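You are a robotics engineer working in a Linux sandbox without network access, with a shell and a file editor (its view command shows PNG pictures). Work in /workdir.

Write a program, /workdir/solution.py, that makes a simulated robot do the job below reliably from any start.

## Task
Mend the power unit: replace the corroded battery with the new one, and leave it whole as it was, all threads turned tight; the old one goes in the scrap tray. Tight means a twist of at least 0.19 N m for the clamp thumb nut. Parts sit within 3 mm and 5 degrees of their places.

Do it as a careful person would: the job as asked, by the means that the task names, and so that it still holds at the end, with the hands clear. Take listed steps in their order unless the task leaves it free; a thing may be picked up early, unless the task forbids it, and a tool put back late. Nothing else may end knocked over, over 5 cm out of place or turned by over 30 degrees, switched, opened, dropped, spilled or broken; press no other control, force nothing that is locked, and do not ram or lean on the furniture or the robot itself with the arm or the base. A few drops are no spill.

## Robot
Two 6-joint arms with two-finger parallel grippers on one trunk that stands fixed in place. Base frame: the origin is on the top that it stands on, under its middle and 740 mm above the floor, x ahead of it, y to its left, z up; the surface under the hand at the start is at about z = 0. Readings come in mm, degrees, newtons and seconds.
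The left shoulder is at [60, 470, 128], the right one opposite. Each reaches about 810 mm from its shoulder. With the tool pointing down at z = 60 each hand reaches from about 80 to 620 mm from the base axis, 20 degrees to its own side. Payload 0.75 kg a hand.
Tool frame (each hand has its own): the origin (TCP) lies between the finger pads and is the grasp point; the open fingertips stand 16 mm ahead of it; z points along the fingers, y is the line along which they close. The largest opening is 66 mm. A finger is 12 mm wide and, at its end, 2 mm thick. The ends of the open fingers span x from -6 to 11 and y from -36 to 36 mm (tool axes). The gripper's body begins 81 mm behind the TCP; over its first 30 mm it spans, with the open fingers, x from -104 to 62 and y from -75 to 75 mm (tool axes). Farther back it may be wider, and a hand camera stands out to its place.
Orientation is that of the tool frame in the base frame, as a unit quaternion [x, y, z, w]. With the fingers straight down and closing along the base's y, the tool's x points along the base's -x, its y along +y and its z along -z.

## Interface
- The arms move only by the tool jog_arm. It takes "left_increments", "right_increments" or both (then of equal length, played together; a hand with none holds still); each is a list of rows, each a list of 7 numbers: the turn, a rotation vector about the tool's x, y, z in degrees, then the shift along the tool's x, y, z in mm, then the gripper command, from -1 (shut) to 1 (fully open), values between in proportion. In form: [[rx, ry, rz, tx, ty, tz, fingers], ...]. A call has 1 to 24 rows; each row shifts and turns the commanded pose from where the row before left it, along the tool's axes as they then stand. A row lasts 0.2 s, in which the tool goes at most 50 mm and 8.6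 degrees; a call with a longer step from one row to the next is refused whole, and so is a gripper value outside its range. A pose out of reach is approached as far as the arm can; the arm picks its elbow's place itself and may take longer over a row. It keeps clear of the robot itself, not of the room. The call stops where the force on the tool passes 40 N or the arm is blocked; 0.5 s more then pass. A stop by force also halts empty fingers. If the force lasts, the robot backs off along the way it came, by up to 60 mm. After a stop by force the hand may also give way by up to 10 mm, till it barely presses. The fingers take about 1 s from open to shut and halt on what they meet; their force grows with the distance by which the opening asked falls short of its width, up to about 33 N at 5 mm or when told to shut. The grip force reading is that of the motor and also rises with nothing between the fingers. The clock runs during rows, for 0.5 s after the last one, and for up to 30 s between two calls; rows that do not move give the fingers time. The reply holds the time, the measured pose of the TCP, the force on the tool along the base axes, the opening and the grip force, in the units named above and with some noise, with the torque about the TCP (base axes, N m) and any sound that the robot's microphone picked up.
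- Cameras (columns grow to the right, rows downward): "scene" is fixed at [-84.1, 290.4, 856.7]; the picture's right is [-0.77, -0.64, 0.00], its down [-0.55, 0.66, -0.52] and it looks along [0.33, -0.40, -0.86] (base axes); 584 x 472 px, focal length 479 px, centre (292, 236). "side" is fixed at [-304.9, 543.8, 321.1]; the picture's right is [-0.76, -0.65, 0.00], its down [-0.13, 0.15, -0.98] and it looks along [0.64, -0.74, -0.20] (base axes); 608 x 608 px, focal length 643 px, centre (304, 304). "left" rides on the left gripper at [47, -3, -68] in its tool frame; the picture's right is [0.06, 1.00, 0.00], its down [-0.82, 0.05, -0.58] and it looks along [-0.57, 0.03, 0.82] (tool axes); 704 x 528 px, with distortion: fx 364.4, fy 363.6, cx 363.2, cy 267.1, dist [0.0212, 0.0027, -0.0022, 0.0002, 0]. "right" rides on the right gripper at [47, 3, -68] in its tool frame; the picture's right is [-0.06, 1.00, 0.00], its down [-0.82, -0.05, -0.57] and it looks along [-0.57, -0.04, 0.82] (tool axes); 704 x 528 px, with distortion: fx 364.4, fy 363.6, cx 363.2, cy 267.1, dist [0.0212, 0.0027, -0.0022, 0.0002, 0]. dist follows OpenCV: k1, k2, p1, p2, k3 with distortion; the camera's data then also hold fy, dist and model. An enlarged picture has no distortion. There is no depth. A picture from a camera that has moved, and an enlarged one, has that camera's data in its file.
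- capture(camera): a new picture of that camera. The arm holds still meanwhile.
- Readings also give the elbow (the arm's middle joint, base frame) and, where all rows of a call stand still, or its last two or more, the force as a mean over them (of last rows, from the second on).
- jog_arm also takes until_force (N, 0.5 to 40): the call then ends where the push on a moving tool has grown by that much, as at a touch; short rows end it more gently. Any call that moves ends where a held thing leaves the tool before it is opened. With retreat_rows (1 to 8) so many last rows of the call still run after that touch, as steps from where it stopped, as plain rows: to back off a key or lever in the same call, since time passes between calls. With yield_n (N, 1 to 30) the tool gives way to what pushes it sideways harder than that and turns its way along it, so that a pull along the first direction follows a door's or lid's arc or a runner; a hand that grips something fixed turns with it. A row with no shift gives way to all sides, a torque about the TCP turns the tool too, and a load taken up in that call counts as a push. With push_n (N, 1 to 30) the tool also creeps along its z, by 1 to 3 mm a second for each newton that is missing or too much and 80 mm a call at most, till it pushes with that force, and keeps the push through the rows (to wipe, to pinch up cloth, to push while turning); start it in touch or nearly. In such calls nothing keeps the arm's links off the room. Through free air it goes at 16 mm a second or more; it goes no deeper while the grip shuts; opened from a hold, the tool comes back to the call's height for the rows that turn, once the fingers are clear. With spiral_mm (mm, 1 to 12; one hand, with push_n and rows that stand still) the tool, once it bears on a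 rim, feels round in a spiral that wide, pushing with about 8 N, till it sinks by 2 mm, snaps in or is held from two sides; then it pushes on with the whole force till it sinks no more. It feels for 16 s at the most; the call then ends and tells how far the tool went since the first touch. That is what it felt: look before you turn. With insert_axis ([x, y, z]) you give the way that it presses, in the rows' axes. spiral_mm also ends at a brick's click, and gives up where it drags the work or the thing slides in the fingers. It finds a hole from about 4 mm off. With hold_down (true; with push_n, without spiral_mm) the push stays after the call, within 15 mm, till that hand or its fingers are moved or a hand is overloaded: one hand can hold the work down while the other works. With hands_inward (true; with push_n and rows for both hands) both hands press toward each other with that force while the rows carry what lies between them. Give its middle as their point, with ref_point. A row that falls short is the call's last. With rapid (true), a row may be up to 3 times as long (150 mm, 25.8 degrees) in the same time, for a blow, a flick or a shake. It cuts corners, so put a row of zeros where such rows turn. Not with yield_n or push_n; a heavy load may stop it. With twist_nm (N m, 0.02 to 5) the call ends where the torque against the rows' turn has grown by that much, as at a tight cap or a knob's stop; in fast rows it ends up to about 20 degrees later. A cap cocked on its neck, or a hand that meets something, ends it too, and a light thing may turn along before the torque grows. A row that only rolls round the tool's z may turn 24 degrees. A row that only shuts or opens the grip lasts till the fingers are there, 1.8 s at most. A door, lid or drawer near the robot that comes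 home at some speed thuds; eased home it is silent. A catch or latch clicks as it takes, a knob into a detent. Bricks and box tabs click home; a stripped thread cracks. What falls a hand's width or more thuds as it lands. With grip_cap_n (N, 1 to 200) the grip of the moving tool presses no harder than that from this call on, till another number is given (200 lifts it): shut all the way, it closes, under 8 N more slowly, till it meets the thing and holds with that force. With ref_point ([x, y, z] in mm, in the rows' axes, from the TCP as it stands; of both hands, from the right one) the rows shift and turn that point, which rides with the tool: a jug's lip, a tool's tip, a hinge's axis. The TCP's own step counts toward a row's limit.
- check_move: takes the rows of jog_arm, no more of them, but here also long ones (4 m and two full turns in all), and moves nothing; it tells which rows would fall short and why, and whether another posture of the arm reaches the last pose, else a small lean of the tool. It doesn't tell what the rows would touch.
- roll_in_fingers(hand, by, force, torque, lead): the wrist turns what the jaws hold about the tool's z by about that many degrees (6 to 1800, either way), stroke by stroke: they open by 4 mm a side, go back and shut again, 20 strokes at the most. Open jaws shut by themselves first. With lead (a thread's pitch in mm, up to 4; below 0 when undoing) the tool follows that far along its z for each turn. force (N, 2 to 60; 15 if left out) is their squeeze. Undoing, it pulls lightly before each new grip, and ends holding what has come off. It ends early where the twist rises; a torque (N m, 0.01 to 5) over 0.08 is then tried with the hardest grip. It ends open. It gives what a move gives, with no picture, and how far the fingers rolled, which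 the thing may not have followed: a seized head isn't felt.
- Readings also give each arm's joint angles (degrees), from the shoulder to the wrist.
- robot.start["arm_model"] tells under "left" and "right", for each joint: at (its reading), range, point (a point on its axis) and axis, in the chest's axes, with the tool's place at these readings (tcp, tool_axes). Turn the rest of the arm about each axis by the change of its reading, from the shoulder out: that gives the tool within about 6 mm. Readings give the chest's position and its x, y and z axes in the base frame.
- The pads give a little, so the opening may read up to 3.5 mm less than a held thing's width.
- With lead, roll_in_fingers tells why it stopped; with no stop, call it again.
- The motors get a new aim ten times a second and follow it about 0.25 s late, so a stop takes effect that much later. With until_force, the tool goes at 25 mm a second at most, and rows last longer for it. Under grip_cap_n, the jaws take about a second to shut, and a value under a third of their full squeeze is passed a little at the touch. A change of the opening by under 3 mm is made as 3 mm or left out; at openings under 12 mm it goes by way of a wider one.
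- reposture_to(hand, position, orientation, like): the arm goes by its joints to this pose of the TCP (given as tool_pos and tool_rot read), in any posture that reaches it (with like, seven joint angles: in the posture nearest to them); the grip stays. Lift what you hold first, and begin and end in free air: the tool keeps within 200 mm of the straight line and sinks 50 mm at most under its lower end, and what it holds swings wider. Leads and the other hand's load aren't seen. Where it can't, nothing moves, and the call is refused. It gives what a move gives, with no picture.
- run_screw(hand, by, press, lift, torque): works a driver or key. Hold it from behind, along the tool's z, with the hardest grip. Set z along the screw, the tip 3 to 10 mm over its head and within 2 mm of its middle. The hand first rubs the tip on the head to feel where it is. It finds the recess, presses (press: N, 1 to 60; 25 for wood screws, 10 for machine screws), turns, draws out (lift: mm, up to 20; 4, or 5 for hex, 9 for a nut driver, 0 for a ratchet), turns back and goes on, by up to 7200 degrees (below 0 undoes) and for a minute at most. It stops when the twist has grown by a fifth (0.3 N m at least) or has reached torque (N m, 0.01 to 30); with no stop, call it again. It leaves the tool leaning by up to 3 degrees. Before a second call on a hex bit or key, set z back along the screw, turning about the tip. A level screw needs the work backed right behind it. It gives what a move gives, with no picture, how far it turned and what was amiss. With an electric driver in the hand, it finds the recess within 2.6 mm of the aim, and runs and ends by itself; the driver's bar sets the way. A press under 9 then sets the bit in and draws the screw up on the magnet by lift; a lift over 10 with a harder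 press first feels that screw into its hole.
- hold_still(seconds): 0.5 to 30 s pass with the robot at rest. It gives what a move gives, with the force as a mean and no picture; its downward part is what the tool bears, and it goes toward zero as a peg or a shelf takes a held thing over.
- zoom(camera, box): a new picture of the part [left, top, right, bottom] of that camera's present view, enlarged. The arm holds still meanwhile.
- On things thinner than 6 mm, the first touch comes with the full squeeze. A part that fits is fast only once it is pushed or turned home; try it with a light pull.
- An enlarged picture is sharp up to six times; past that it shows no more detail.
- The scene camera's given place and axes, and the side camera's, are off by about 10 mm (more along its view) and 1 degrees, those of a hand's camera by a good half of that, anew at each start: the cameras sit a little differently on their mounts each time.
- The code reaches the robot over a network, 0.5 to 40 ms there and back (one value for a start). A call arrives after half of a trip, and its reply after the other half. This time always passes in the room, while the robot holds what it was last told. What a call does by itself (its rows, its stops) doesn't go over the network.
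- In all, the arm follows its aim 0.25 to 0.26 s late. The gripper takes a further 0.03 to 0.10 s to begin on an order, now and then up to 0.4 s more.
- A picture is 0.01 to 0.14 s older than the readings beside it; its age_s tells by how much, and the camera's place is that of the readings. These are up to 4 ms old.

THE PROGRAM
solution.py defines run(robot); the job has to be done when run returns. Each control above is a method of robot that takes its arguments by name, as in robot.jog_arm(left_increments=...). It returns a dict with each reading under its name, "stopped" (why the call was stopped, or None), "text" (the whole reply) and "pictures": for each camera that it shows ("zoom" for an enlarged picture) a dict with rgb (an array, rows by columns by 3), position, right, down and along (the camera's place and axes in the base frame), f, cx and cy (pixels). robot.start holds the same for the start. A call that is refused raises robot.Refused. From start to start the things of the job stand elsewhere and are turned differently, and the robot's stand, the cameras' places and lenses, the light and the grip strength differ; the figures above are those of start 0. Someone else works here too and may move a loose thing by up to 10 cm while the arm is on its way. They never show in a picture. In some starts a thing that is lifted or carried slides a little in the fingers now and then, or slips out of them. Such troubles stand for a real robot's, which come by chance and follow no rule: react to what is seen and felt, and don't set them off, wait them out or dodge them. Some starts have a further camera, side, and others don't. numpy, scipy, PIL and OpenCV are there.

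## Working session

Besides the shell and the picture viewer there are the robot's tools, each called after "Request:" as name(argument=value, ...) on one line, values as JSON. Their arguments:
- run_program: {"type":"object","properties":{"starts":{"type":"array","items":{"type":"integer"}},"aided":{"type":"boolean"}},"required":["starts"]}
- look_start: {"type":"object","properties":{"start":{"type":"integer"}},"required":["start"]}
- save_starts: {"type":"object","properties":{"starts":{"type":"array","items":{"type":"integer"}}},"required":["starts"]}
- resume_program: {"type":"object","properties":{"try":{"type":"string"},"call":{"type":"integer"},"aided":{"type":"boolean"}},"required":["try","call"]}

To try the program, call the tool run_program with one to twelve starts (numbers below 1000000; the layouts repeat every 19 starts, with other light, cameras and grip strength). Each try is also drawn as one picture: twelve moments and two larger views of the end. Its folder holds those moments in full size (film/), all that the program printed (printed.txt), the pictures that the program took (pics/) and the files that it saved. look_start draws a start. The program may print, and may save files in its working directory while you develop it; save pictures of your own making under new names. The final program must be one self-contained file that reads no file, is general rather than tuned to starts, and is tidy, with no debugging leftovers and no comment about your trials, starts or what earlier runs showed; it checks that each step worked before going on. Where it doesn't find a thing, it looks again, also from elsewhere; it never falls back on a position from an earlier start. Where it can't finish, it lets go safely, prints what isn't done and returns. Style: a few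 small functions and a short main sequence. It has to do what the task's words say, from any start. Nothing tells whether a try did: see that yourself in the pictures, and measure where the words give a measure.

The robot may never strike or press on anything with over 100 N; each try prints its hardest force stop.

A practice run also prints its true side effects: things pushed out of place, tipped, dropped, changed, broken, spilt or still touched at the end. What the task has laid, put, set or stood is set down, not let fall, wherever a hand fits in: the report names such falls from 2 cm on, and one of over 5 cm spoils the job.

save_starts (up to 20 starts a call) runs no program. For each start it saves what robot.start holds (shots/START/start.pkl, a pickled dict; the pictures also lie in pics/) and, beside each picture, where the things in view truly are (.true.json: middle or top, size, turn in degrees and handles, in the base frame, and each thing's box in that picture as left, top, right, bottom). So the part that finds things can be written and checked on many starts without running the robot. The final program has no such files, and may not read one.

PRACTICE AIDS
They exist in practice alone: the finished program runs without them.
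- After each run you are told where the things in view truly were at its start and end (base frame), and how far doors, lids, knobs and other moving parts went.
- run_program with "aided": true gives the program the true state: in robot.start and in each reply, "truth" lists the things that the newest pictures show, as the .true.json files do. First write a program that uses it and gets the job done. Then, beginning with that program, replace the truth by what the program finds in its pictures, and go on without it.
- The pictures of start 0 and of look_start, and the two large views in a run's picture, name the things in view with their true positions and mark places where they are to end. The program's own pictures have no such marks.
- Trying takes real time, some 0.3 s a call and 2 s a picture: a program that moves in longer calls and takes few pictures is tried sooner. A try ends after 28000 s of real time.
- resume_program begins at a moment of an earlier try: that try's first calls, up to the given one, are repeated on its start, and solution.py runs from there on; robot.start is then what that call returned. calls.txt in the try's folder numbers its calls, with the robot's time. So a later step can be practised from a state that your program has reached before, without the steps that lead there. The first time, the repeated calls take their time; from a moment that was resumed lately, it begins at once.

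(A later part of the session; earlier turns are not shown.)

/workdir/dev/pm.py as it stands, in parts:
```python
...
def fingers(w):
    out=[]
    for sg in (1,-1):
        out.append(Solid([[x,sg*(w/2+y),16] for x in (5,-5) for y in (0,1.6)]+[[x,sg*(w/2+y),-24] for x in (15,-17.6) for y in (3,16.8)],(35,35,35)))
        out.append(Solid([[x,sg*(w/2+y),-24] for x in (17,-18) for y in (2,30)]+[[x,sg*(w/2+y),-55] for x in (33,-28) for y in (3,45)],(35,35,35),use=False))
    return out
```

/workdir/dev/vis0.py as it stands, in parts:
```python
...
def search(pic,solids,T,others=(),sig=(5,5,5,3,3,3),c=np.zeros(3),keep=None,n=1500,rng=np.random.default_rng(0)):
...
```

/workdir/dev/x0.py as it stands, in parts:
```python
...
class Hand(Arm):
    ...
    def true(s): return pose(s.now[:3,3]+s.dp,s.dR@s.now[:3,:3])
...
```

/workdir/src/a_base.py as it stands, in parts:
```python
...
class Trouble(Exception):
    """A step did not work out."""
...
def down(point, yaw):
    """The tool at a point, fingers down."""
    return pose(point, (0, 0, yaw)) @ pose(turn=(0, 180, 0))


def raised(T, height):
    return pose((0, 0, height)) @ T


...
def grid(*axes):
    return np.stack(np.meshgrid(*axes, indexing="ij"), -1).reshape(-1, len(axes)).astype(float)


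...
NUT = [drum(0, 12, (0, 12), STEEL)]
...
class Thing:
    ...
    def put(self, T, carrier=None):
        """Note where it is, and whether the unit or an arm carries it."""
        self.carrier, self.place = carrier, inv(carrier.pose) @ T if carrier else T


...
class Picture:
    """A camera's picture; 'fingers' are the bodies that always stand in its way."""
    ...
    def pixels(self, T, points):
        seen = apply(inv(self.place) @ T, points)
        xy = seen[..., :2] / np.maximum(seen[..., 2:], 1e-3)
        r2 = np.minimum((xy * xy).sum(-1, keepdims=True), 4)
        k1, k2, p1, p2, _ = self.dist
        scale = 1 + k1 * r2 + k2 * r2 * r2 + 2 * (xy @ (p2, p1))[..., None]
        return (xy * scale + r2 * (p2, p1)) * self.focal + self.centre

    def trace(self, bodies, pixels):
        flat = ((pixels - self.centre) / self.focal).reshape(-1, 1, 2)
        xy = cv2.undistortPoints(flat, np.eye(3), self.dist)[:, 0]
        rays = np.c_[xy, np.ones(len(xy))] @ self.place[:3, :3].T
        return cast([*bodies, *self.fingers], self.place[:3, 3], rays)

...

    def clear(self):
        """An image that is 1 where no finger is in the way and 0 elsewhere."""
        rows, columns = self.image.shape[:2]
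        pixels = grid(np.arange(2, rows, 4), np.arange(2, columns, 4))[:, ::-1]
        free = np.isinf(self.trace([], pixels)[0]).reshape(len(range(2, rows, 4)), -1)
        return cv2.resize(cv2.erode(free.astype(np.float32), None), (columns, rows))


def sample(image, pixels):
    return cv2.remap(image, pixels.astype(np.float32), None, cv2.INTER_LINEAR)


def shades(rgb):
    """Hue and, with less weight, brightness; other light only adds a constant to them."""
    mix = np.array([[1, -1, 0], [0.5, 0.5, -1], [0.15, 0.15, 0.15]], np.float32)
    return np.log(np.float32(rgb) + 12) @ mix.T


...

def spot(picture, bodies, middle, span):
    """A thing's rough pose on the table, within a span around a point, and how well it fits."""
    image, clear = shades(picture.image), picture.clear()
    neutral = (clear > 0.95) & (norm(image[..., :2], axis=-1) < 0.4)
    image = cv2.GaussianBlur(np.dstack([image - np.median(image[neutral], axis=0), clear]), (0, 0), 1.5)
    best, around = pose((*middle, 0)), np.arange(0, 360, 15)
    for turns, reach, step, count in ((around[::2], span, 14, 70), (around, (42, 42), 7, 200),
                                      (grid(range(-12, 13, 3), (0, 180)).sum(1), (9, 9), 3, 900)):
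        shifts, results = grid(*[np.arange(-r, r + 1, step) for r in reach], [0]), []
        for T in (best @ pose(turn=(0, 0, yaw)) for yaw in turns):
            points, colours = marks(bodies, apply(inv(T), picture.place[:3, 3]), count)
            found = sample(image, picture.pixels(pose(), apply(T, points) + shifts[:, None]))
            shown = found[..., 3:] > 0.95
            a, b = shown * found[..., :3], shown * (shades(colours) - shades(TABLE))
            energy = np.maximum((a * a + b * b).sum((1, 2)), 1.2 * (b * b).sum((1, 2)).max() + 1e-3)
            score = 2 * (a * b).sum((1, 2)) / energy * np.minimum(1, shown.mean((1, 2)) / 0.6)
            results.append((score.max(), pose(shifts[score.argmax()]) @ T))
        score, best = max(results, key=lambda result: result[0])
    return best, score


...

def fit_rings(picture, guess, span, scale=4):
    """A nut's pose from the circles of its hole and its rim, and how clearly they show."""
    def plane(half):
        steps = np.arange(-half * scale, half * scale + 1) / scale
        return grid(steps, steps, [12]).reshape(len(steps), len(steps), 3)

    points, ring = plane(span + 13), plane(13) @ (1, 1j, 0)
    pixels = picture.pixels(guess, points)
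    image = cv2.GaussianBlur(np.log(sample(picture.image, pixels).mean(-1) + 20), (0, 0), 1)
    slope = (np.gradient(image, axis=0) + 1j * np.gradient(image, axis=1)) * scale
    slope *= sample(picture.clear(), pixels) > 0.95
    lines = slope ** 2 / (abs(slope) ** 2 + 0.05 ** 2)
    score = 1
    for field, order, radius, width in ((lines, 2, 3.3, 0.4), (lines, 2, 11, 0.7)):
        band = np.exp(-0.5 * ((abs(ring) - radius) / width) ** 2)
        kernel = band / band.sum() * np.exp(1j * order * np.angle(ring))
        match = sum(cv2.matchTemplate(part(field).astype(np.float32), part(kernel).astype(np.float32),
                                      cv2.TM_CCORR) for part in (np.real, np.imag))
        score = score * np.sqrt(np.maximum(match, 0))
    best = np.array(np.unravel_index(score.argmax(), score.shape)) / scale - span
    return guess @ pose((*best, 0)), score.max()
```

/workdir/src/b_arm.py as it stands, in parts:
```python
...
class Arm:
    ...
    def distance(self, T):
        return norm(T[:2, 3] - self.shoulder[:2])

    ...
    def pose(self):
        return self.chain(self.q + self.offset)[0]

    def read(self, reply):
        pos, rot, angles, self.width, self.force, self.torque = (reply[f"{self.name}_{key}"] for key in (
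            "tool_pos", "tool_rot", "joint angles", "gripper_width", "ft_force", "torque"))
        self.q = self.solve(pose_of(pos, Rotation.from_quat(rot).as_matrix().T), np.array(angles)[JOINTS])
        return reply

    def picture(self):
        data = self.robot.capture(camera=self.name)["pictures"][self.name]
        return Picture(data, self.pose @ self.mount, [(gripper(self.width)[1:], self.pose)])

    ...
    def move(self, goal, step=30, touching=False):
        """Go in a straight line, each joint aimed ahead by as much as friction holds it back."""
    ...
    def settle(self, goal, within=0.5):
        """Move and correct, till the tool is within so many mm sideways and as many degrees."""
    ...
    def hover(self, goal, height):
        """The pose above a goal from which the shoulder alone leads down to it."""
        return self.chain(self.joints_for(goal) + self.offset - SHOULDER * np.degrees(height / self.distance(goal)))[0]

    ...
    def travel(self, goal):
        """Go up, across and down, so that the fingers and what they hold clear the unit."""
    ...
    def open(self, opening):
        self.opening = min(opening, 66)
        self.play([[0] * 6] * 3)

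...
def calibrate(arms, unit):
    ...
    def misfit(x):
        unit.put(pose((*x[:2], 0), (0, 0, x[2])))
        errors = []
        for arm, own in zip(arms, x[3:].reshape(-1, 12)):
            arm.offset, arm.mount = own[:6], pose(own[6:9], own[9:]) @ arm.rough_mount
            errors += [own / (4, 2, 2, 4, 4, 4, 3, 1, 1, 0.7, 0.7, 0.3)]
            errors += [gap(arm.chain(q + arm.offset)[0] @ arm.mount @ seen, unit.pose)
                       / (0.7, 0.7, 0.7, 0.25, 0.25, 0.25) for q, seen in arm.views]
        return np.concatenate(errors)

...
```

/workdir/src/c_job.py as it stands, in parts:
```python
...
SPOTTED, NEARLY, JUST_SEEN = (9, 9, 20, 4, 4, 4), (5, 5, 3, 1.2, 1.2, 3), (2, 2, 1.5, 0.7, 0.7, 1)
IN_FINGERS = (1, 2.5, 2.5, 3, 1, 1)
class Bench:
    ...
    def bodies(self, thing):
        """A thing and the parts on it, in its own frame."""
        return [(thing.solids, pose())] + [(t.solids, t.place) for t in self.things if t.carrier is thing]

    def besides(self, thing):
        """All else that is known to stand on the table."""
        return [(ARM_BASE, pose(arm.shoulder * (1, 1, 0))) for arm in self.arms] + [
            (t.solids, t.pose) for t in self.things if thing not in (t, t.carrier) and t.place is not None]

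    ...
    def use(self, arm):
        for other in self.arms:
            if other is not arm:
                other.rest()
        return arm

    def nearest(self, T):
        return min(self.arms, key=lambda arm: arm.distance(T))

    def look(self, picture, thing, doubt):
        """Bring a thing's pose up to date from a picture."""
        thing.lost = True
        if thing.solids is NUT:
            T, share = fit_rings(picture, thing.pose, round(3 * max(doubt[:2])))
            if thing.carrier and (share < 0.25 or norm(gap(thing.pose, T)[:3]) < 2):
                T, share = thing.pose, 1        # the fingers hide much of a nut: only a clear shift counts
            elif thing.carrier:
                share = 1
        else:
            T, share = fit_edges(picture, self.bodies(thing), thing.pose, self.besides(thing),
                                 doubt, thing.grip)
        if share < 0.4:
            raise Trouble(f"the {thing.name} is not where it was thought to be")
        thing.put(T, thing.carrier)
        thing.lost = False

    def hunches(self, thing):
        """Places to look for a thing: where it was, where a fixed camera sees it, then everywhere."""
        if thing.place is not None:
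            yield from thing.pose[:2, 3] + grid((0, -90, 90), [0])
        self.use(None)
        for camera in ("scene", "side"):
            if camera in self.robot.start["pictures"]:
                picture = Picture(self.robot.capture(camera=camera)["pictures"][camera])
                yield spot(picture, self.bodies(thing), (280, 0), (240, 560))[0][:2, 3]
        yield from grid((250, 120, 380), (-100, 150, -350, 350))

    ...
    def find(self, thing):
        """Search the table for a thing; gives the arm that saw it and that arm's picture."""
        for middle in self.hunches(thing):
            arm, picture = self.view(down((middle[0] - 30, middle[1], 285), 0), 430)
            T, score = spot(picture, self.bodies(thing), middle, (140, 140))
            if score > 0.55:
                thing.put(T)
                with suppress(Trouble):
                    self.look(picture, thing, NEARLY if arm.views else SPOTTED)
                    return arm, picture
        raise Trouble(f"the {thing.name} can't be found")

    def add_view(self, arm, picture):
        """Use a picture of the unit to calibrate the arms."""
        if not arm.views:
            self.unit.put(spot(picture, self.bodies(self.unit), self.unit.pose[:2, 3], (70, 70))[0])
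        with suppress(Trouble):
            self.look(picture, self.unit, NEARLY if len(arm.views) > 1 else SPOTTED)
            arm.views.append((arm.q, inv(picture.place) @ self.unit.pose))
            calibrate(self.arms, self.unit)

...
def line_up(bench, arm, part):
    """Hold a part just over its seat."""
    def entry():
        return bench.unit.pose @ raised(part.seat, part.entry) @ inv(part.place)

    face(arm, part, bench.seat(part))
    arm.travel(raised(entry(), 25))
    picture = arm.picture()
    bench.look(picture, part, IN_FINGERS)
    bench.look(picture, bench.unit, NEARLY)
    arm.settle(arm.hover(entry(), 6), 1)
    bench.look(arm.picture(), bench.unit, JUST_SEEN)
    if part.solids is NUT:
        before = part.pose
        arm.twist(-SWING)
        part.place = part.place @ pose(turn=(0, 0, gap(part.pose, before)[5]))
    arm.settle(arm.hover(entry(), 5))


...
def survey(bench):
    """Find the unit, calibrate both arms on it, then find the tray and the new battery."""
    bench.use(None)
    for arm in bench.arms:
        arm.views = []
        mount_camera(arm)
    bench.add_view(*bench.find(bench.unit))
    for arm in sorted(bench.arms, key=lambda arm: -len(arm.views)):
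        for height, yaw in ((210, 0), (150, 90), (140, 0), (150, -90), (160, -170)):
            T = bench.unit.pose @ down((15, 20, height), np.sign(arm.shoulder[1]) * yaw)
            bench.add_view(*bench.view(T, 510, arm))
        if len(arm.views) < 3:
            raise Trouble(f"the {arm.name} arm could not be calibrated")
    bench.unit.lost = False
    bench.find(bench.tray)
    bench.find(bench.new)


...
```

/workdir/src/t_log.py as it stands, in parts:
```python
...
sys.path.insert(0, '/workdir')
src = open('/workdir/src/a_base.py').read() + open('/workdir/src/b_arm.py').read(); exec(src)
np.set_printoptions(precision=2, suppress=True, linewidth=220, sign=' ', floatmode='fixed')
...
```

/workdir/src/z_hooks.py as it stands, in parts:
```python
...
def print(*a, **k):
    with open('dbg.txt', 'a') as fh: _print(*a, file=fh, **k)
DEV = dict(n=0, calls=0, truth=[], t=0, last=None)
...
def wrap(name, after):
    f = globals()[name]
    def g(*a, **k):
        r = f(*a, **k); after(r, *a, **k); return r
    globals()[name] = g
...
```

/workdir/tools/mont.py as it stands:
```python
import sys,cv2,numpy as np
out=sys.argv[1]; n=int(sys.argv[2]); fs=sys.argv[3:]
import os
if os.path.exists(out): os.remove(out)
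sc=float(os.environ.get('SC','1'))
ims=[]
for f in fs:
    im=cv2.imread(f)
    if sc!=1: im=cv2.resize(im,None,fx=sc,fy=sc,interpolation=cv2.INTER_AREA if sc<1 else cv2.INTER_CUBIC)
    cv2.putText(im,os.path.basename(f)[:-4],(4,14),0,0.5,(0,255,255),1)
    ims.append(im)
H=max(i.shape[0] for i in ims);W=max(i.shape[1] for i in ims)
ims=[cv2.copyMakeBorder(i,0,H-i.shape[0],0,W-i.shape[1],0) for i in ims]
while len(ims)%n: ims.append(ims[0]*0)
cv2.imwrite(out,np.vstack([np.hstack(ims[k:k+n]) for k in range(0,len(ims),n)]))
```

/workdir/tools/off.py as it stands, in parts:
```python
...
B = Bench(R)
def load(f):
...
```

```bash
cd /workdir; cat src/z_hooks.py; cat tools/mk.sh; cat tools/off.py; cat tools/rep.py; ls; ls tools
```

```text
# ================================================================ DEV HOOKS
import pickle, os, time, traceback
np.set_printoptions(precision=1, suppress=True, linewidth=200)
_print = print
def print(*a, **k):
    with open('dbg.txt', 'a') as fh: _print(*a, file=fh, **k)
DEV = dict(n=0, calls=0, truth=[], t=0, last=None)
class Spy:
    def __init__(s, robot): s.r = robot; s.start = robot.start; s.Refused = robot.Refused
    def __getattr__(s, k):
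        f = getattr(s.r, k)
        def call(**kw):
            r = f(**kw); DEV['calls'] += 1; DEV['t'] = r.get('time', DEV['t']); DEV['reply'] = r
            if r.get('truth'): DEV['truth'] = r['truth']
            if k != 'capture':
                with open('log.pkl', 'ab') as fh: pickle.dump((DEV['calls'], k, kw, {a: b for a, b in r.items() if a not in ('pictures', 'text')}), fh)
            extra = [l for l in r['text'].split('\n') if l and not l.startswith(('left', 'right', 'chest', 'time', 'picture', 'truth', 'stops so far'))] if k != 'capture' else []
            if extra: print('    #%d' % DEV['calls'], k, kw.get('by', ''), [e[:230] for e in extra])
            return r
        return call
def truth(name):
    key = {'power unit': 'lock power', 'old battery': 'corroded', 'clamp bar': 'clamp bar'}.get(name, name)
    return ' '.join(f"{np.array(t['centre']).astype(int)}y{t['yaw']:.0f}t{t['tilt']}" for t in DEV['truth'] if key in t['name'] and 'centre' in t)
def overlay(picture, bodies, T, others, name):
    im = picture.image[:, :, ::-1].clip(0, 255).astype(np.uint8).copy()
    try:
        if bodies[0][0] is NUT:
            a = np.arange(24) * np.pi / 12; px = np.vstack([picture.pixels(T, np.c_[r * np.cos(a), r * np.sin(a), 12 + 0 * a]) for r in (3.3, 11.3)]); ok = px[:, 0] > 0
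        else:
            P, px, N, st = outline(picture, bodies, T, others, 5); m, f = nearest_edges(picture, px, N, st, 2); ok = f & (abs(m) < 1)
        for p, o in zip(px, ok): cv2.circle(im, tuple(np.round(p * 8).astype(int).tolist()), 8, (0, 255, 0) if o else (0, 0, 255), -1, cv2.LINE_AA, 3)
    except Trouble: pass
    cv2.imwrite(name + '.jpg', im, [1, 88])
def wrap(name, after):
    f = globals()[name]
    def g(*a, **k):
        r = f(*a, **k); after(r, *a, **k); return r
    globals()[name] = g
wrap('fit_edges', lambda r, *a: DEV.update(last=r)); wrap('fit_rings', lambda r, *a: DEV.update(last=r))
wrap('spot', lambda r, p, b, m, s: print('   spot', np.array(m), gap(pose(), r[0])[[0, 1, 5]], round(float(r[1]), 2)))
wrap('mount_camera', lambda r, arm: print('   mount', arm.name, round(DEV['last'][1], 2), arm.mount[:3, 3]))
def after_cal(r, arms, unit):
    if sum(len(a.views) for a in arms) > 9 or VERBOSE > 1:
        for a in arms: print('   cal', a.name, a.offset, gap(a.rough_mount, a.mount), 'res', np.array([norm(gap(a.chain(q + a.offset)[0] @ a.mount @ s, unit.pose)[:3]) for q, s in a.views]))
wrap('calibrate', after_cal)
_look = Bench.look
def look(s, picture, thing, doubt):
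    DEV['n'] += 1; before = thing.pose; DEV['last'] = None; bodies, others = s.bodies(thing), s.besides(thing)
    try: return _look(s, picture, thing, doubt)
    finally:
        T, q = DEV['last'] or (before, -1)
        tag = 'L%03d' % DEV['n']; overlay(picture, bodies, T, others, tag)
        pickle.dump(dict(rgb=cv2.imencode('.png', picture.raw)[1], K=(picture.focal, picture.centre, picture.dist), place=picture.place, fingers=picture.fingers[0][1], width=picture.w, name=thing.name, guess=before, T=T, doubt=doubt,
                         things=[(t.name, None if t.place is None else t.pose, t.carrier and t.carrier.name) for t in s.things]), open(tag + '.pkl', 'wb'))
        print(f'  {tag} #{DEV["calls"]} {thing.name[:9]:9s} q{q:.2f} d', gap(pose(), inv(before) @ T), 'at', gap(pose(), T), truth(thing.name))
Bench.look = look
_init = Picture.__init__
def pinit(s, data, *a): _init(s, data, *a); s.raw = data['rgb']
Picture.__init__ = pinit
_picture = Arm.picture
def picture(s):
    p = _picture(s); p.w = s.width; return p
Arm.picture = picture
_settle = Arm.settle
def settle(s, goal, *a):
    n = DEV['calls']; _settle(s, goal, *a); DEV['calls'] - n > 6 and print('   settle', s.name, DEV['calls'] - n, gap(goal, s.pose), s.sag, s.lag)
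Arm.settle = settle
_lower = Arm.lower
def lower(s, goal, *a):
    try: return _lower(s, goal, *a)
    finally: print('   lower', gap(goal, s.pose), 'F', DEV['reply'].get(s.name + '_ft_force'))
Arm.lower = lower
def nuts(): return [(t['yaw'], t['foot_top_z'][0]) for t in DEV['truth'] if 'nut' in t['name']], [(t['foot_top_z'], t['tilt']) for t in DEV['truth'] if 'bar' in t['name']]
_twist = Arm.twist
def twist(s, angle, **k):
    a = s.sense * s.aim[5]; _twist(s, angle, **k)
    if s.width < 28 and (abs(a - angle) > 100 or abs(s.torque[2]) > 0.11): print('    tw #%d %.0f' % (DEV['calls'], angle), s.pose[:3, 3], s.width, s.torque[2], *nuts())
Arm.twist = twist
_gives = Arm.gives
def gives(s):
    r = _gives(s); print('   gives', r, s.force); return r
Arm.gives = gives
_hold = Arm.hold
def hold(s, t, g): _hold(s, t, g); print('   hold', s.name, s.width, g[:3, 3])
Arm.hold = hold
_dip = Arm.dip
def dip(s, d):
    r = _dip(s, d); print('   dip', d, r, s.held and gap(DEV['bench'].seat(s.held), s.held.pose), s.held and truth(s.held.name)); return r
Arm.dip = dip
_put_in = put_in
_tinit = Trouble.__init__
def tinit(s, *a):
    _tinit(s, *a); print('  !! #%d' % DEV['calls'], *a, '<', ' '.join(f.name for f in traceback.extract_stack()[-2:-9:-1]))
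Trouble.__init__ = tinit
_let_go = let_go
def let_go(arm):
    t = arm.held; DEV['bench'].seat(t)[2, 3] > 0 and print('   let go', t.name, gap(DEV['bench'].seat(t), t.pose)); _let_go(arm)
_fp = Bench.free_place
def fp(s, thing, arms):
    t = time.process_time(); T = _fp(s, thing, arms); print('   place', thing.name, gap(s.unit.pose, T)[[0, 1, 5]], round(time.process_time() - t, 1), 's'); return T
Bench.free_place = fp
def save(bench, name):
    ref = lambda c: None if c is None else ('a', bench.arms.index(c)) if c in bench.arms else ('t', bench.things.index(c))
    pickle.dump(dict(arms=[{k: v for k, v in a.__dict__.items() if k not in ('robot', 'held')} for a in bench.arms], held=[ref(a.held) for a in bench.arms],
                     things=[(t.place, ref(t.carrier), {k: v for k, v in t.__dict__.items() if k in ('lost',)}) for t in bench.things], calls=DEV['calls']), open(f'st_{name}.pkl', 'wb'))
def restore(robot, f):
    d = pickle.load(open(f, 'rb')); start = robot.start; robot.start = pickle.load(open('/workdir/shots/0/start.pkl', 'rb')); bench = Bench(robot)
    ref = lambda c: None if c is None else (bench.arms if c[0] == 'a' else bench.things)[c[1]]
    for a, v, h in zip(bench.arms, d['arms'], d['held']): a.__dict__.update(v); a.held = ref(h); a.read(start)
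    for t, (p, c, e) in zip(bench.things, d['things']): t.place, t.carrier = p, ref(c); t.__dict__.update(e)
    DEV['calls'] = d['calls']; return bench
NAMES = 'survey fetch conn nut0 nut1 bar old NEW BAR NUT1 NUT0 T0 T1 T2 T3 CONN rest'.split()
def run(robot):
    robot = Spy(robot); bench = DEV['bench'] = restore(robot, '/workdir/runs/%s/st_%s.pkl' % RESUME) if RESUME else Bench(robot)
    if 'experiment' in globals(): return experiment(bench)
    return go(bench, RESUME and RESUME[1])
def go(bench, first):
    todo = list(zip(NAMES, plan(bench)))
    try:
        for name, step in todo[NAMES.index(first) if first else 0:NAMES.index(LAST) + 1 if LAST else None]:
            print(f'== {name} call {DEV["calls"]} t {DEV["t"]} cpu {time.process_time():.0f}'); save(bench, name)
            if not persist(bench, *step[1:]):
                _print('NOT DONE', name, DEV['calls']); print('NOT DONE', name); save(bench, 'trouble'); persist(bench, free_hands); break
    except Exception: print(traceback.format_exc()); raise
    print('== end call', DEV['calls']); save(bench, 'end')
#!/bin/bash
# mk.sh 'RESUME' 'LAST' [experiment file]
cd /workdir/src; { cat a_base.py b_arm.py c_job.py; echo; echo "RESUME=${1:-None}; LAST=${2:-None}; VERBOSE=${V:-1}"; cat z_hooks.py; [ -n "$3" ] && cat $3; } > ../solution.py; python3 -m py_compile ../solution.py && echo built
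import sys, pickle, glob, numpy as np
exec(''.join(open(f'/workdir/src/{n}').read() for n in ('a_base.py', 'b_arm.py', 'c_job.py')))
np.set_printoptions(precision=1, suppress=True, linewidth=200)
class R: start = pickle.load(open('/workdir/shots/0/start.pkl', 'rb'))
B = Bench(R)
def load(f):
    L = pickle.load(open(f, 'rb'))
    rgb = cv2.imdecode(L['rgb'], 1); K = L['K']
    p = Picture(dict(rgb=rgb, f=K[0][0], fy=K[0][1], cx=K[1][0] + .5, cy=K[1][1] + .5, dist=K[2]), L['place'], [(gripper(L['width'])[1:], L['fingers'])]); p.raw = rgb
    thing = None
    for t, (n, T, c) in zip(B.things, L['things']):
        t.carrier, t.place = None, T
        if c == 'power unit': t.put(T, B.unit)
        if n == L['name'] and T is not None and norm(T - L['T']) < 1e-6 or n == L['name'] and 'nut' not in n: thing = t
    L['carrier'] = next((c for n, T, c in L['things'] if n == L['name'] and c in ('left', 'right')), None)
    return L, p, thing
def draw(p, bodies, T, others, s=2):
    im = cv2.resize(p.raw[:, :, ::-1], None, fx=s, fy=s, interpolation=cv2.INTER_CUBIC)
    P, px, N, st = outline(p, bodies, T, others, 7); m, f = nearest_edges(p, px, N, st, 2); ok = f & (abs(m) < 1)
    for q, o in zip((px + .5) * s - .5, ok): cv2.circle(im, tuple(np.round(q * 8).astype(int).tolist()), 10, (0, 255, 0) if o else (0, 0, 255), -1, cv2.LINE_AA, 3)
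    return im
def ld(f):
    out = []
    with open(f, 'rb') as fh:
        while True:
            try: out.append(pickle.load(fh))
            except EOFError: return out
import sys, glob, re
for d in sorted(sum([glob.glob(f'/workdir/runs/{p}*') for p in sys.argv[1:]], [])):
    step = ''; out = []; dips = {}
    for l in open(d + '/dbg.txt'):
        if l.startswith('=='): step = l.split()[1]
        if l.startswith('  !!') and 'feel_ar' not in l and 'as much as was asked' not in l and 'held from two' not in l: out.append(f'   {step} {l.strip()[3:150]}')
        if l.startswith('NOT DONE') or 'Traceback' in l: out.append('   ' + l.strip())
        if l.startswith('   dip 9'): dips[step] = dips.get(step, '') + l.split()[2][0]
        for w in ('thud', 'crack'):
            if w in l and l.startswith('    #'): out.append(f'   {step} {l.strip()[:120]}')
    print(d.split('/')[-1], ' '.join(f'{k}:{v}' for k, v in dips.items())); print(*out, sep='\n', end='\n' if out else '')
__pycache__
dev
pics
runs
shots
solution.py
src
src_bak1
src_bak2
src_bak3
st_b0.pkl
st_c0.pkl
st_c1.pkl
st_e0.pkl
st_m0.pkl
st_m1.pkl
st_n0.pkl
st_n1.pkl
st_n2.pkl
st_o0.pkl
start0
tools
bench.py
gv.py
inh.py
lg.py
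mk.sh
mont.py
nz.py
nz3.py
off.py
plan.py
rep.py
snap.py
```

```bash
cd /workdir; cp -r src src_bak4; python3 - <<'E'
import re
p='src/c_job.py'; s=open(p).read()
s=s.replace('''    def hunches(self, thing):''','''    def glance(self, picture, thing, doubt):
        """As 'look', where the picture may well show too little."""
        with suppress(Trouble):
            self.look(picture, thing, doubt)
        thing.lost = False

    def hunches(self, thing):''')
s=s.replace('''    with suppress(Trouble):
        bench.look(arm.picture(), part, IN_FINGERS)
    arm.move(raised(place, 6)''','''    bench.glance(arm.picture(), part, IN_FINGERS)
    arm.move(raised(place, 6)''')
s=s.replace('''    arm.travel(raised(entry(), 25))
''','''    aside = 40 if part is bench.connector else 0      # from straight above it would hide the unit
    arm.travel(raised(entry(), 25) @ pose((0, -aside, 0)))
''')
s=s.replace('''    arm.settle(arm.hover(entry(), 6), 1)
    bench.look(arm.picture(), bench.unit, JUST_SEEN)''','''    arm.settle(arm.hover(entry(), 6), 1)
    bench.glance(arm.picture(), bench.unit, JUST_SEEN)''')
open(p,'w').write(s)
p='src/b_arm.py'; s=open(p).read()
s=s.replace("(4, 2, 2, 4, 4, 4, 3, 1, 1, 0.7, 0.7, 0.3)","(4, 2, 2, 4, 4, 4, 1, 0.5, 1, 0.7, 0.7, 0.3)")
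open(p,'w').write(s)
E
ls runs | tail -16; grep -n "scrap tra\|== old\|== NEW" runs/062*21*/dbg.txt | head -20; cat tools/bench.py
```

```text
059_start8
060_start1
060_start10
060_start12
060_start15
060_start16
060_start3
061_start12
062_start21
062_start23
062_start26
062_start27
062_start30
062_start31
062_start35
062_start36
26:  L013 #39 scrap tra q0.89 d [-3.6  1.4 -1.4  0.6  0.2 -0.2] at [ 239.6 -340.4   -1.4   -0.3    0.9  179.8] [ 251 -340   15]y-90t0
96:== old call 294 t 502.7 cpu 23
98:  L035 #297 scrap tra q0.87 d [-0.2 -0.1 -2.3  0.1  0.4  0.1] at [ 239.8 -340.3   -2.3    0.6   -0.1 -179.9] [ 251 -340   15]y-90t0
107:  L040 #333 scrap tra q0.94 d [-0.  -0.6 -2.7 -0.2 -0.4  0.1] at [ 239.8 -340.9   -2.7   -0.2   -0.4    0.1] [ 251 -340   15]y-90t0
109:== NEW call 333 t 569.9 cpu 27
import sys, os, time
exec(open('/workdir/tools/off.py').read())
if len(sys.argv) > 1: exec(open(sys.argv[1]).read())
rng = np.random.default_rng(1); stats = {}
fs = sorted(glob.glob('/workdir/runs/060_start*/L*.pkl'))
t0 = time.time()
for f in fs[::int(os.environ.get('EV', 2))]:
    L, p, t = load(f)
    d = np.array(L['doubt'], float)
    if 'nut' in L['name'] or d[0] > 5 or ('start12' in f and 28 < int(f[-7:-4]) < 88 and 'bar' in L['name']): continue
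    try: ref, q0 = fit_edges(p, B.bodies(t), L['T'], B.besides(t), (1, 1, 1, .5, .5, .5), t.grip)
    except Trouble: continue
    for k in range(2):
        e = rng.normal(0, .6, 6); e[1] = 2.6 * (-1) ** k
        try: T, q = fit_edges(p, B.bodies(t), nudged(ref, e * d, t.grip), B.besides(t), d, t.grip)
        except Trouble: T, q = pose(), 0
        err = norm(gap(ref, T)[:2])
        stats.setdefault((L['name'][:5], 'hand' if L['carrier'] else 'near' if d[0] == 5 else 'just'), []).append((err, q))
for k, v in sorted(stats.items()):
    v = np.array(v); print(k, len(v), 'med %.2f' % np.median(v[:, 0]), '>1.5:', (v[:, 0] > 1.5).sum(), '>4:', (v[:, 0] > 4).sum(), 'bad q', np.sort(v[v[:, 0] > 4, 1] * 100).astype(int), 'good', np.sort(v[v[:, 0] < 2.5, 1] * 100)[:4].astype(int))
print(time.time() - t0)
```

```bash
cd /workdir; cat > /tmp/n1.py <<'E'
exec(open('/workdir/tools/off.py').read())
import time
n=0
for f in sorted(glob.glob('runs/06[02]_start*/L*.pkl')):
    L = pickle.load(open(f,'rb'))
    if L['name']!='scrap tray': continue
    nuts=[T for nm,T,c in L['things'] if 'nut' in nm and c is None and T is not None]
    if not nuts: continue
    L,p,t=load(f)
    px=[p.pixels(T,[[0,0,12]])[0] for T in nuts]
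    print(f[5:],p.place[:3,3],[ (T[:2,3].round(),x.round()) for T,x in zip(nuts,px)])
    n+=1
    if n>9: break
E
python3 /tmp/n1.py
```

```text
060_start1/L035.pkl [ 223.9 -338.   354.1] [(array([ 202., -211.]), array([531., -50.])), (array([132., -71.]), array([ 821., -254.]))]
060_start1/L040.pkl [ 220.7 -339.5  353.5] [(array([ 202., -211.]), array([545., -44.])), (array([132., -71.]), array([ 848., -254.]))]
060_start10/L035.pkl [ 225.6 -431.5  349.1] [(array([ 211., -311.]), array([520., -28.])), (array([182., -81.]), array([ 911., -133.]))]
060_start10/L040.pkl [ 226.  -435.   348.1] [(array([ 211., -311.]), array([535., -34.])), (array([182., -81.]), array([ 953., -160.]))]
060_start12/L031.pkl [ 130.8 -291.4  347.9] [(array([  90., -201.]), array([500., -84.])), (array([199., 210.]), array([1056.,   45.]))]
060_start12/L036.pkl [ 129.2 -290.4  347.9] [(array([  90., -201.]), array([493., -69.])), (array([199., 210.]), array([1032.,   58.]))]
060_start15/L035.pkl [ 218.6 -391.2  351.3] [(array([ 221., -260.]), array([540.,   0.])), (array([181., -41.]), array([ 923., -121.]))]
060_start15/L040.pkl [ 220.  -392.1  351.3] [(array([ 221., -260.]), array([550.,  -7.])), (array([181., -41.]), array([ 955., -141.]))]
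060_start16/L031.pkl [ 166.6 -239.3  351.2] [(array([ 161., -110.]), array([541., -30.])), (array([200., 210.]), array([1014.,  -24.]))]
060_start16/L036.pkl [ 169.  -238.2  349.6] [(array([ 161., -110.]), array([540., -21.])), (array([200., 210.]), array([1006.,   -9.]))]
```

```bash
cd /workdir; cat > src/x5.py <<'E'
def snap(bench, picture, tag):
    pickle.dump(dict(rgb=cv2.imencode('.png', picture.raw)[1], K=(picture.focal, picture.centre, picture.dist), place=picture.place, fingers=picture.fingers[0][1], width=picture.w, name='none', guess=None, T=pose(), doubt=None, truth=DEV['truth'],
                     things=[(t.name, None if t.place is None else t.pose, t.carrier and t.carrier.name) for t in bench.things]), open(tag + '.pkl', 'wb'))
    cv2.imwrite(tag + '.jpg', picture.raw[:, :, ::-1], [1, 88])
def overview(bench, middle, height):
    arm = bench.use(bench.nearest(pose((*middle, 0))))
    way = middle - arm.shoulder[:2]
    point = arm.shoulder[:2] + way / norm(way) * np.clip(norm(way) - 0.37 * height + 20, 200, 450)
    arm.open(66)
    arm.travel(down((*point, height), np.degrees(np.arctan2(way[1], way[0]))))
    return arm, arm.picture()
def experiment(bench):
    rng = np.random.default_rng(DEV['calls']); k = 0
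    for nut in bench.nuts:
        for height in (285, 200):
            for j in range(2):
                middle = nut.pose[:2, 3] + rng.uniform(-70, 70, 2)
                arm, p = overview(bench, middle, height); snap(bench, p, 'S%02d' % k); print(k, middle, nut.pose[:2, 3], height); k += 1
E
for s in 21 26 31; do grep "== bar" runs/062_start$s/dbg.txt; done; tools/mk.sh '("062_start21","bar")' None x5.py
```

```text
== bar call 267 t 464.1 cpu 22
== bar call 266 t 451.0 cpu 22
== bar call 234 t 413.9 cpu 21
built
```

Request:
resume_program(try="062_start21", call=267, aided=true)

```text
start 21: the program ran to its end; ended at 493 s after 25 calls; force stops 0; side effects: none; picture: runs/063_start21/film.png
truly, at the start (base frame, mm): new battery middle [262.0, 190.0, 28.0], turned 36.0 degrees; battery clamp bar middle [213.0, -80.0, 64.0], turned -90.0 degrees; clamp thumb nut middle [213.0, -12.0, 75.0], turned -90.0 degrees; clamp thumb nut middle [213.0, -148.0, 75.0], turned -90.0 degrees; battery connector middle [242.0, -80.0, 72.0], turned -90.0 degrees; corroded battery middle [213.0, -80.0, 35.0], turned -90.0 degrees; scrap tray top [251.0, -340.0, 4.0], turned -90.0 degrees; lock power unit middle [241.0, -50.0, 39.0], turned -90.0 degrees; leaflet middle [567.0, 17.0, 133.0], turned -85.0 degrees; scrap tray middle [251.0, -340.0, 15.0], turned -90.0 degrees
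truly, at the end (base frame, mm): new battery middle [121.0, 77.0, 28.0], turned -90.0 degrees; battery clamp bar middle [212.0, -80.0, 64.0], turned -90.0 degrees; clamp thumb nut middle [113.0, -168.0, 6.0], turned -120.0 degrees; clamp thumb nut middle [164.0, -207.0, 6.0], turned -122.0 degrees; battery connector middle [123.0, -97.0, 13.0], turned -90.0 degrees; corroded battery middle [212.0, -80.0, 35.0], turned -90.0 degrees; scrap tray top [251.0, -340.0, 4.0], turned -90.0 degrees; scrap tray middle [251.0, -340.0, 15.0], turned -90.0 degrees; lock power unit middle [240.0, -50.0, 39.0], turned -90.0 degrees; terminal block middle [586.0, 530.0, 8.0], turned -83.0 degrees; sealed screw tub middle [646.0, 430.0, 32.0], turned -86.0 degrees
```

```bash
cd /workdir; cat runs/063_start21/dbg.txt; SC=0.7 python3 tools/mont.py /tmp/a.png 2 runs/063_start21/S00.jpg runs/063_start21/S02.jpg runs/063_start21/S04.jpg runs/063_start21/S06.jpg
```

```text
0 [ 162.3 -225.6] [ 151.4 -209.7] 285
1 [ 196.2 -276.5] [ 151.4 -209.7] 285
2 [ 156.3 -172.6] [ 151.4 -209.7] 200
3 [ 158.3 -149.5] [ 151.4 -209.7] 200
4 [  70.5 -218.4] [ 100.6 -170. ] 285
5 [  44.8 -227.1] [ 100.6 -170. ] 285
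6 [ 112.3 -146.5] [ 100.6 -170. ] 200
7 [  46.6 -131.4] [ 100.6 -170. ] 200
```

View /tmp/a.png

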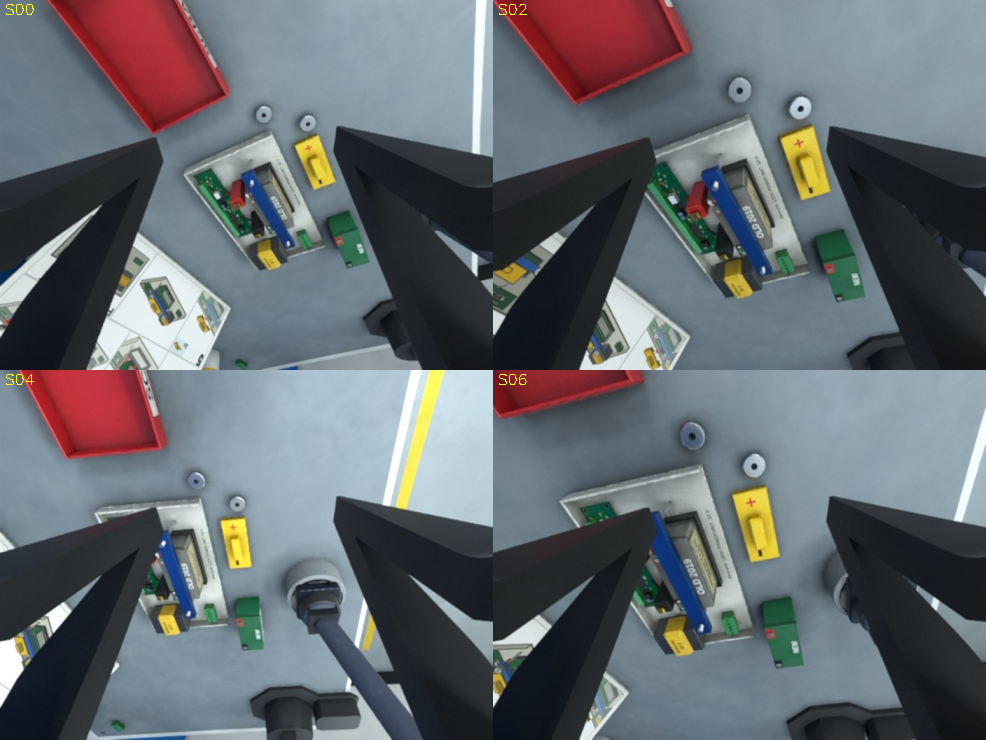

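```bash
cd /workdir; cat > /tmp/n2.py <<'E'
exec(open('/workdir/tools/off.py').read())
import time
def rings(picture, guess, span, scale, others):
    def plane(half):
        steps = np.arange(-half * scale, half * scale + 1) / scale
        return grid(steps, steps, [12]).reshape(len(steps), len(steps), 3)
    points, ring = plane(span + 13), plane(13) @ (1, 1j, 0)
    pixels = picture.pixels(guess, points)
    image = cv2.GaussianBlur(np.log(sample(picture.image, pixels).mean(-1) + 20), (0, 0), 1*scale/4)
    slope = (np.gradient(image, axis=0) + 1j * np.gradient(image, axis=1)) * scale
    slope *= sample(picture.clear(), pixels) > 0.95
    lines = slope ** 2 / (abs(slope) ** 2 + 0.05 ** 2)
    score = 1
    for field, order, radius, width in ((lines, 2, 3.3, 0.4), (lines, 2, 11, 0.7)):
        band = np.exp(-0.5 * ((abs(ring) - radius) / width) ** 2)
        kernel = band / band.sum() * np.exp(1j * order * np.angle(ring))
        match = sum(cv2.matchTemplate(part(field).astype(np.float32), part(kernel).astype(np.float32), cv2.TM_CCORR) for part in (np.real, np.imag))
        score = score * np.sqrt(np.maximum(match, 0))
    out=[]
    for k in range(5):
        ij=np.array(np.unravel_index(score.argmax(), score.shape)); out.append((*(guess[:2,3]+ij/scale-span).round(), round(float(score.max()),2)))
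        cv2.circle(score,(int(ij[1]),int(ij[0])),12*scale,0,-1)
    return out
for f in sorted(glob.glob(sys.argv[1]+'/S*.pkl')):
    L,p,t=load(f); t0=time.time()
    c=p.place[:3,3]+p.place[:3,2]*(1,1,0)*p.place[2,3]*0.65
    r=rings(p,pose((*c[:2],0)),150,int(sys.argv[2]),[])
    print(f[-7:], [tuple(map(float,x)) for x in r], round(time.time()-t0,1))
print([n.pose[:2,3] for n in B.nuts])
E
python3 /tmp/n2.py runs/063_start21 2;  python3 /tmp/n2.py runs/063_start21 4
```

```text
S00.pkl [(102.0, -171.0, 0.85), (152.0, -210.0, 0.82), (283.0, -118.0, 0.42), (284.0, -92.0, 0.38), (273.0, -61.0, 0.35)] 0.1
S01.pkl [(152.0, -209.0, 0.86), (101.0, -170.0, 0.86), (281.0, -117.0, 0.39), (280.0, -97.0, 0.38), (253.0, -86.0, 0.34)] 0.1
S02.pkl [(101.0, -170.0, 0.91), (151.0, -209.0, 0.86), (282.0, -119.0, 0.41), (286.0, -92.0, 0.37), (271.0, -61.0, 0.33)] 0.1
S03.pkl [(101.0, -170.0, 0.94), (151.0, -209.0, 0.91), (283.0, -21.0, 0.46), (286.0, -93.0, 0.44), (283.0, -120.0, 0.4)] 0.1
S04.pkl [(101.0, -171.0, 0.79), (152.0, -209.0, 0.66), (162.0, -128.0, 0.28), (204.0, -65.0, 0.25), (162.0, -113.0, 0.22)] 0.1
S05.pkl [(101.0, -171.0, 0.72), (151.0, -209.0, 0.65), (162.0, -127.0, 0.26), (162.0, -38.0, 0.24), (161.0, -113.0, 0.22)] 0.1
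S06.pkl [(101.0, -170.0, 0.89), (151.0, -209.0, 0.79), (162.0, -127.0, 0.34), (205.0, -59.0, 0.31), (205.0, -74.0, 0.26)] 0.1
S07.pkl [(151.0, -209.0, 0.79), (100.0, -170.0, 0.79), (160.0, -127.0, 0.33), (110.0, -111.0, 0.26), (-35.0, -5.0, 0.25)] 0.1
[array([ 151.4, -209.7]), array([ 100.6, -170. ])]
S00.pkl [(102.0, -171.0, 0.85), (152.0, -209.0, 0.82), (283.0, -118.0, 0.42), (284.0, -92.0, 0.38), (273.0, -61.0, 0.35)] 0.4
S01.pkl [(152.0, -209.0, 0.87), (101.0, -170.0, 0.86), (281.0, -117.0, 0.38), (280.0, -98.0, 0.38), (253.0, -86.0, 0.34)] 0.3
S02.pkl [(101.0, -170.0, 0.91), (151.0, -209.0, 0.87), (282.0, -119.0, 0.41), (286.0, -92.0, 0.37), (271.0, -61.0, 0.34)] 0.3
S03.pkl [(101.0, -170.0, 0.94), (152.0, -209.0, 0.91), (283.0, -21.0, 0.47), (286.0, -93.0, 0.44), (283.0, -120.0, 0.4)] 0.3
S04.pkl [(101.0, -170.0, 0.79), (152.0, -209.0, 0.67), (162.0, -128.0, 0.28), (204.0, -65.0, 0.25), (163.0, -38.0, 0.23)] 0.3
S05.pkl [(101.0, -170.0, 0.73), (152.0, -209.0, 0.66), (162.0, -127.0, 0.26), (162.0, -38.0, 0.24), (162.0, -113.0, 0.22)] 0.3
S06.pkl [(101.0, -170.0, 0.9), (152.0, -209.0, 0.79), (162.0, -127.0, 0.35), (206.0, -59.0, 0.31), (205.0, -75.0, 0.26)] 0.3
S07.pkl [(151.0, -209.0, 0.79), (100.0, -170.0, 0.79), (160.0, -127.0, 0.33), (110.0, -111.0, 0.26), (-35.0, -5.0, 0.25)] 0.3
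[array([ 151.4, -209.7]), array([ 100.6, -170. ])]
```

```bash
cd /workdir; python3 - <<'E'
p='src/a_base.py'; s=open(p).read()
s=s.replace('''    def clear(self):
        """An image that is 1 where no finger is in the way and 0 elsewhere."""''','''    def clear(self, others):
        """An image that is 0 where a finger or one of these bodies shows, and 1 elsewhere."""''')
s=s.replace("np.isinf(self.trace([], pixels)[0])","np.isinf(self.trace(others, pixels)[0])")
s=s.replace('''def spot(picture, bodies, middle, span):''','''def spot(picture, bodies, others, middle, span):''')
s=s.replace("shades(picture.image), picture.clear()","shades(picture.image), picture.clear(others)")
s=s.replace("def fit_rings(picture, guess, span, scale=4):","def fit_rings(picture, guess, others, span, scale=4):")
s=s.replace("sample(picture.clear(), pixels)","sample(picture.clear(others), pixels)")
open(p,'w').write(s)
p='src/c_job.py'; s=open(p).read()
s=s.replace("fit_rings(picture, thing.pose, round(3 * max(doubt[:2])))","fit_rings(picture, thing.pose, [], round(3 * max(doubt[:2])))")
a=s.index("    def hunches(self"); b=s.index("    def add_view(")
s=s[:a]+'''    def search(self, picture, thing, middle, span):
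        if thing.solids is NUT:
            return fit_rings(picture, pose((*middle, 0)), self.besides(thing), min(span))
        return spot(picture, self.bodies(thing), self.besides(thing), middle, span)

    def hunches(self, thing):
        """Places to look for a thing: where it was, where a fixed camera sees it, then everywhere."""
        if thing.place is not None:
            yield from thing.pose[:2, 3] + grid((0, -90, 90), [0])
        self.use(None)
        for camera in ("scene", "side"):
            if camera in self.robot.start["pictures"]:
                picture = Picture(self.robot.capture(camera=camera)["pictures"][camera])
                yield self.search(picture, thing, (280, 0), (240, 560))[0][:2, 3]
        yield from grid((170, 370), (0, -190, 190, -380, 380))

    def view(self, arm, T, nearest, farthest):
        """An arm's picture from a pose, moved into this range of distances from its shoulder."""
        far = arm.distance(T)
        outward = (T[:3, 3] - arm.shoulder) * (1, 1, 0) / far
        self.use(arm).travel(pose(outward * (np.clip(far, nearest, farthest) - far)) @ T)
        return arm.picture()

    def find(self, thing):
        """Search the table for a thing; gives the arm that saw it and that arm's picture."""
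        for middle in self.hunches(thing):
            arm = self.nearest(pose((*middle, 0)))
            bearing = np.degrees(np.arctan2(*(middle - arm.shoulder[:2])[::-1]))
            self.use(arm).open(66)
            picture = self.view(arm, down((*middle, 270), bearing) @ pose((80, 0, 0)), 200, 430)
            T, score = self.search(picture, thing, middle, (140, 140))
            if score > 0.55:
                thing.put(T)
                with suppress(Trouble):
                    self.look(picture, thing, NEARLY if arm.views else SPOTTED)
                    return arm, picture
        raise Trouble(f"the {thing.name} can't be found")

'''+s[b:]
s=s.replace("self.unit.put(spot(picture, self.bodies(self.unit), self.unit.pose[:2, 3], (70, 70))[0])","self.unit.put(self.search(picture, self.unit, self.unit.pose[:2, 3], (70, 70))[0])")
s=s.replace("bench.add_view(*bench.view(T, 510, arm))","bench.add_view(arm, bench.view(arm, T, 200, 510))")
open(p,'w').write(s)
p='src/z_hooks.py'; s=open(p).read()
s=s.replace("wrap('spot', lambda r, p, b, m, s:","wrap('spot', lambda r, p, b, o, m, s:")
open(p,'w').write(s)
E
tools/mk.sh None None; python3 - <<'E'
import pickle
for s in range(19):
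    import json,glob
    f=glob.glob(f'/workdir/shots/{s}/pics/*scene*.true.json')
    if not f: print(s,'?'); continue
    t=json.load(open(f[0])); t=t if isinstance(t,list) else t.get('things',t)
    print(s,[(x['name'][:7],[int(v) for v in x.get('centre',x.get('top',[0,0]))[:2]]) for x in t if x['name'] in ('leaflet','new battery','corroded battery')])
E
```

```text
built
0 [('new bat', [218, 176]), ('corrode', [213, -80]), ('leaflet', [501, -3])]
1 [('new bat', [435, 88]), ('corrode', [263, -80]), ('leaflet', [643, -8])]
2 [('new bat', [262, 190]), ('corrode', [213, -80]), ('leaflet', [567, 17])]
3 [('new bat', [385, 121]), ('corrode', [263, -130]), ('leaflet', [586, -113])]
4 [('new bat', [397, 210]), ('corrode', [263, -30]), ('leaflet', [597, -112])]
5 [('new bat', [202, 155]), ('corrode', [213, -80]), ('leaflet', [593, 23])]
6 [('new bat', [333, 220]), ('corrode', [263, -130]), ('leaflet', [584, -224])]
7 [('new bat', [249, 99]), ('corrode', [213, -180]), ('leaflet', [524, -150])]
8 [('new bat', [317, 179]), ('corrode', [263, -30]), ('leaflet', [529, -107])]
9 [('new bat', [351, 178]), ('corrode', [263, -130]), ('leaflet', [603, -56])]
10 [('new bat', [341, 100]), ('corrode', [263, -180]), ('leaflet', [543, -189])]
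11 [('new bat', [166, 110]), ('corrode', [213, -180]), ('leaflet', [497, -245])]
12 [('new bat', [122, 203]), ('corrode', [163, -30]), ('leaflet', [473, 38])]
13 [('new bat', [314, 183]), ('corrode', [263, -80]), ('leaflet', [640, 18])]
14 [('new bat', [394, 125]), ('corrode', [263, -130]), ('leaflet', [591, -236])]
15 [('new bat', [398, 220]), ('corrode', [263, -130]), ('leaflet', [574, -145])]
16 [('new bat', [389, 221]), ('corrode', [213, 20]), ('leaflet', [522, -68])]
17 [('new bat', [419, 191]), ('corrode', [263, -30]), ('leaflet', [576, -97])]
18 [('new bat', [204, 162]), ('corrode', [213, -80]), ('leaflet', [491, 61])]
```

```bash
cd /workdir; sed -i 's/down((\*middle, 270), bearing) @ pose((80, 0, 0))/down((*middle, 285), bearing) @ pose((85, 0, 0))/' src/c_job.py; tools/mk.sh None None
```

```text
built
```

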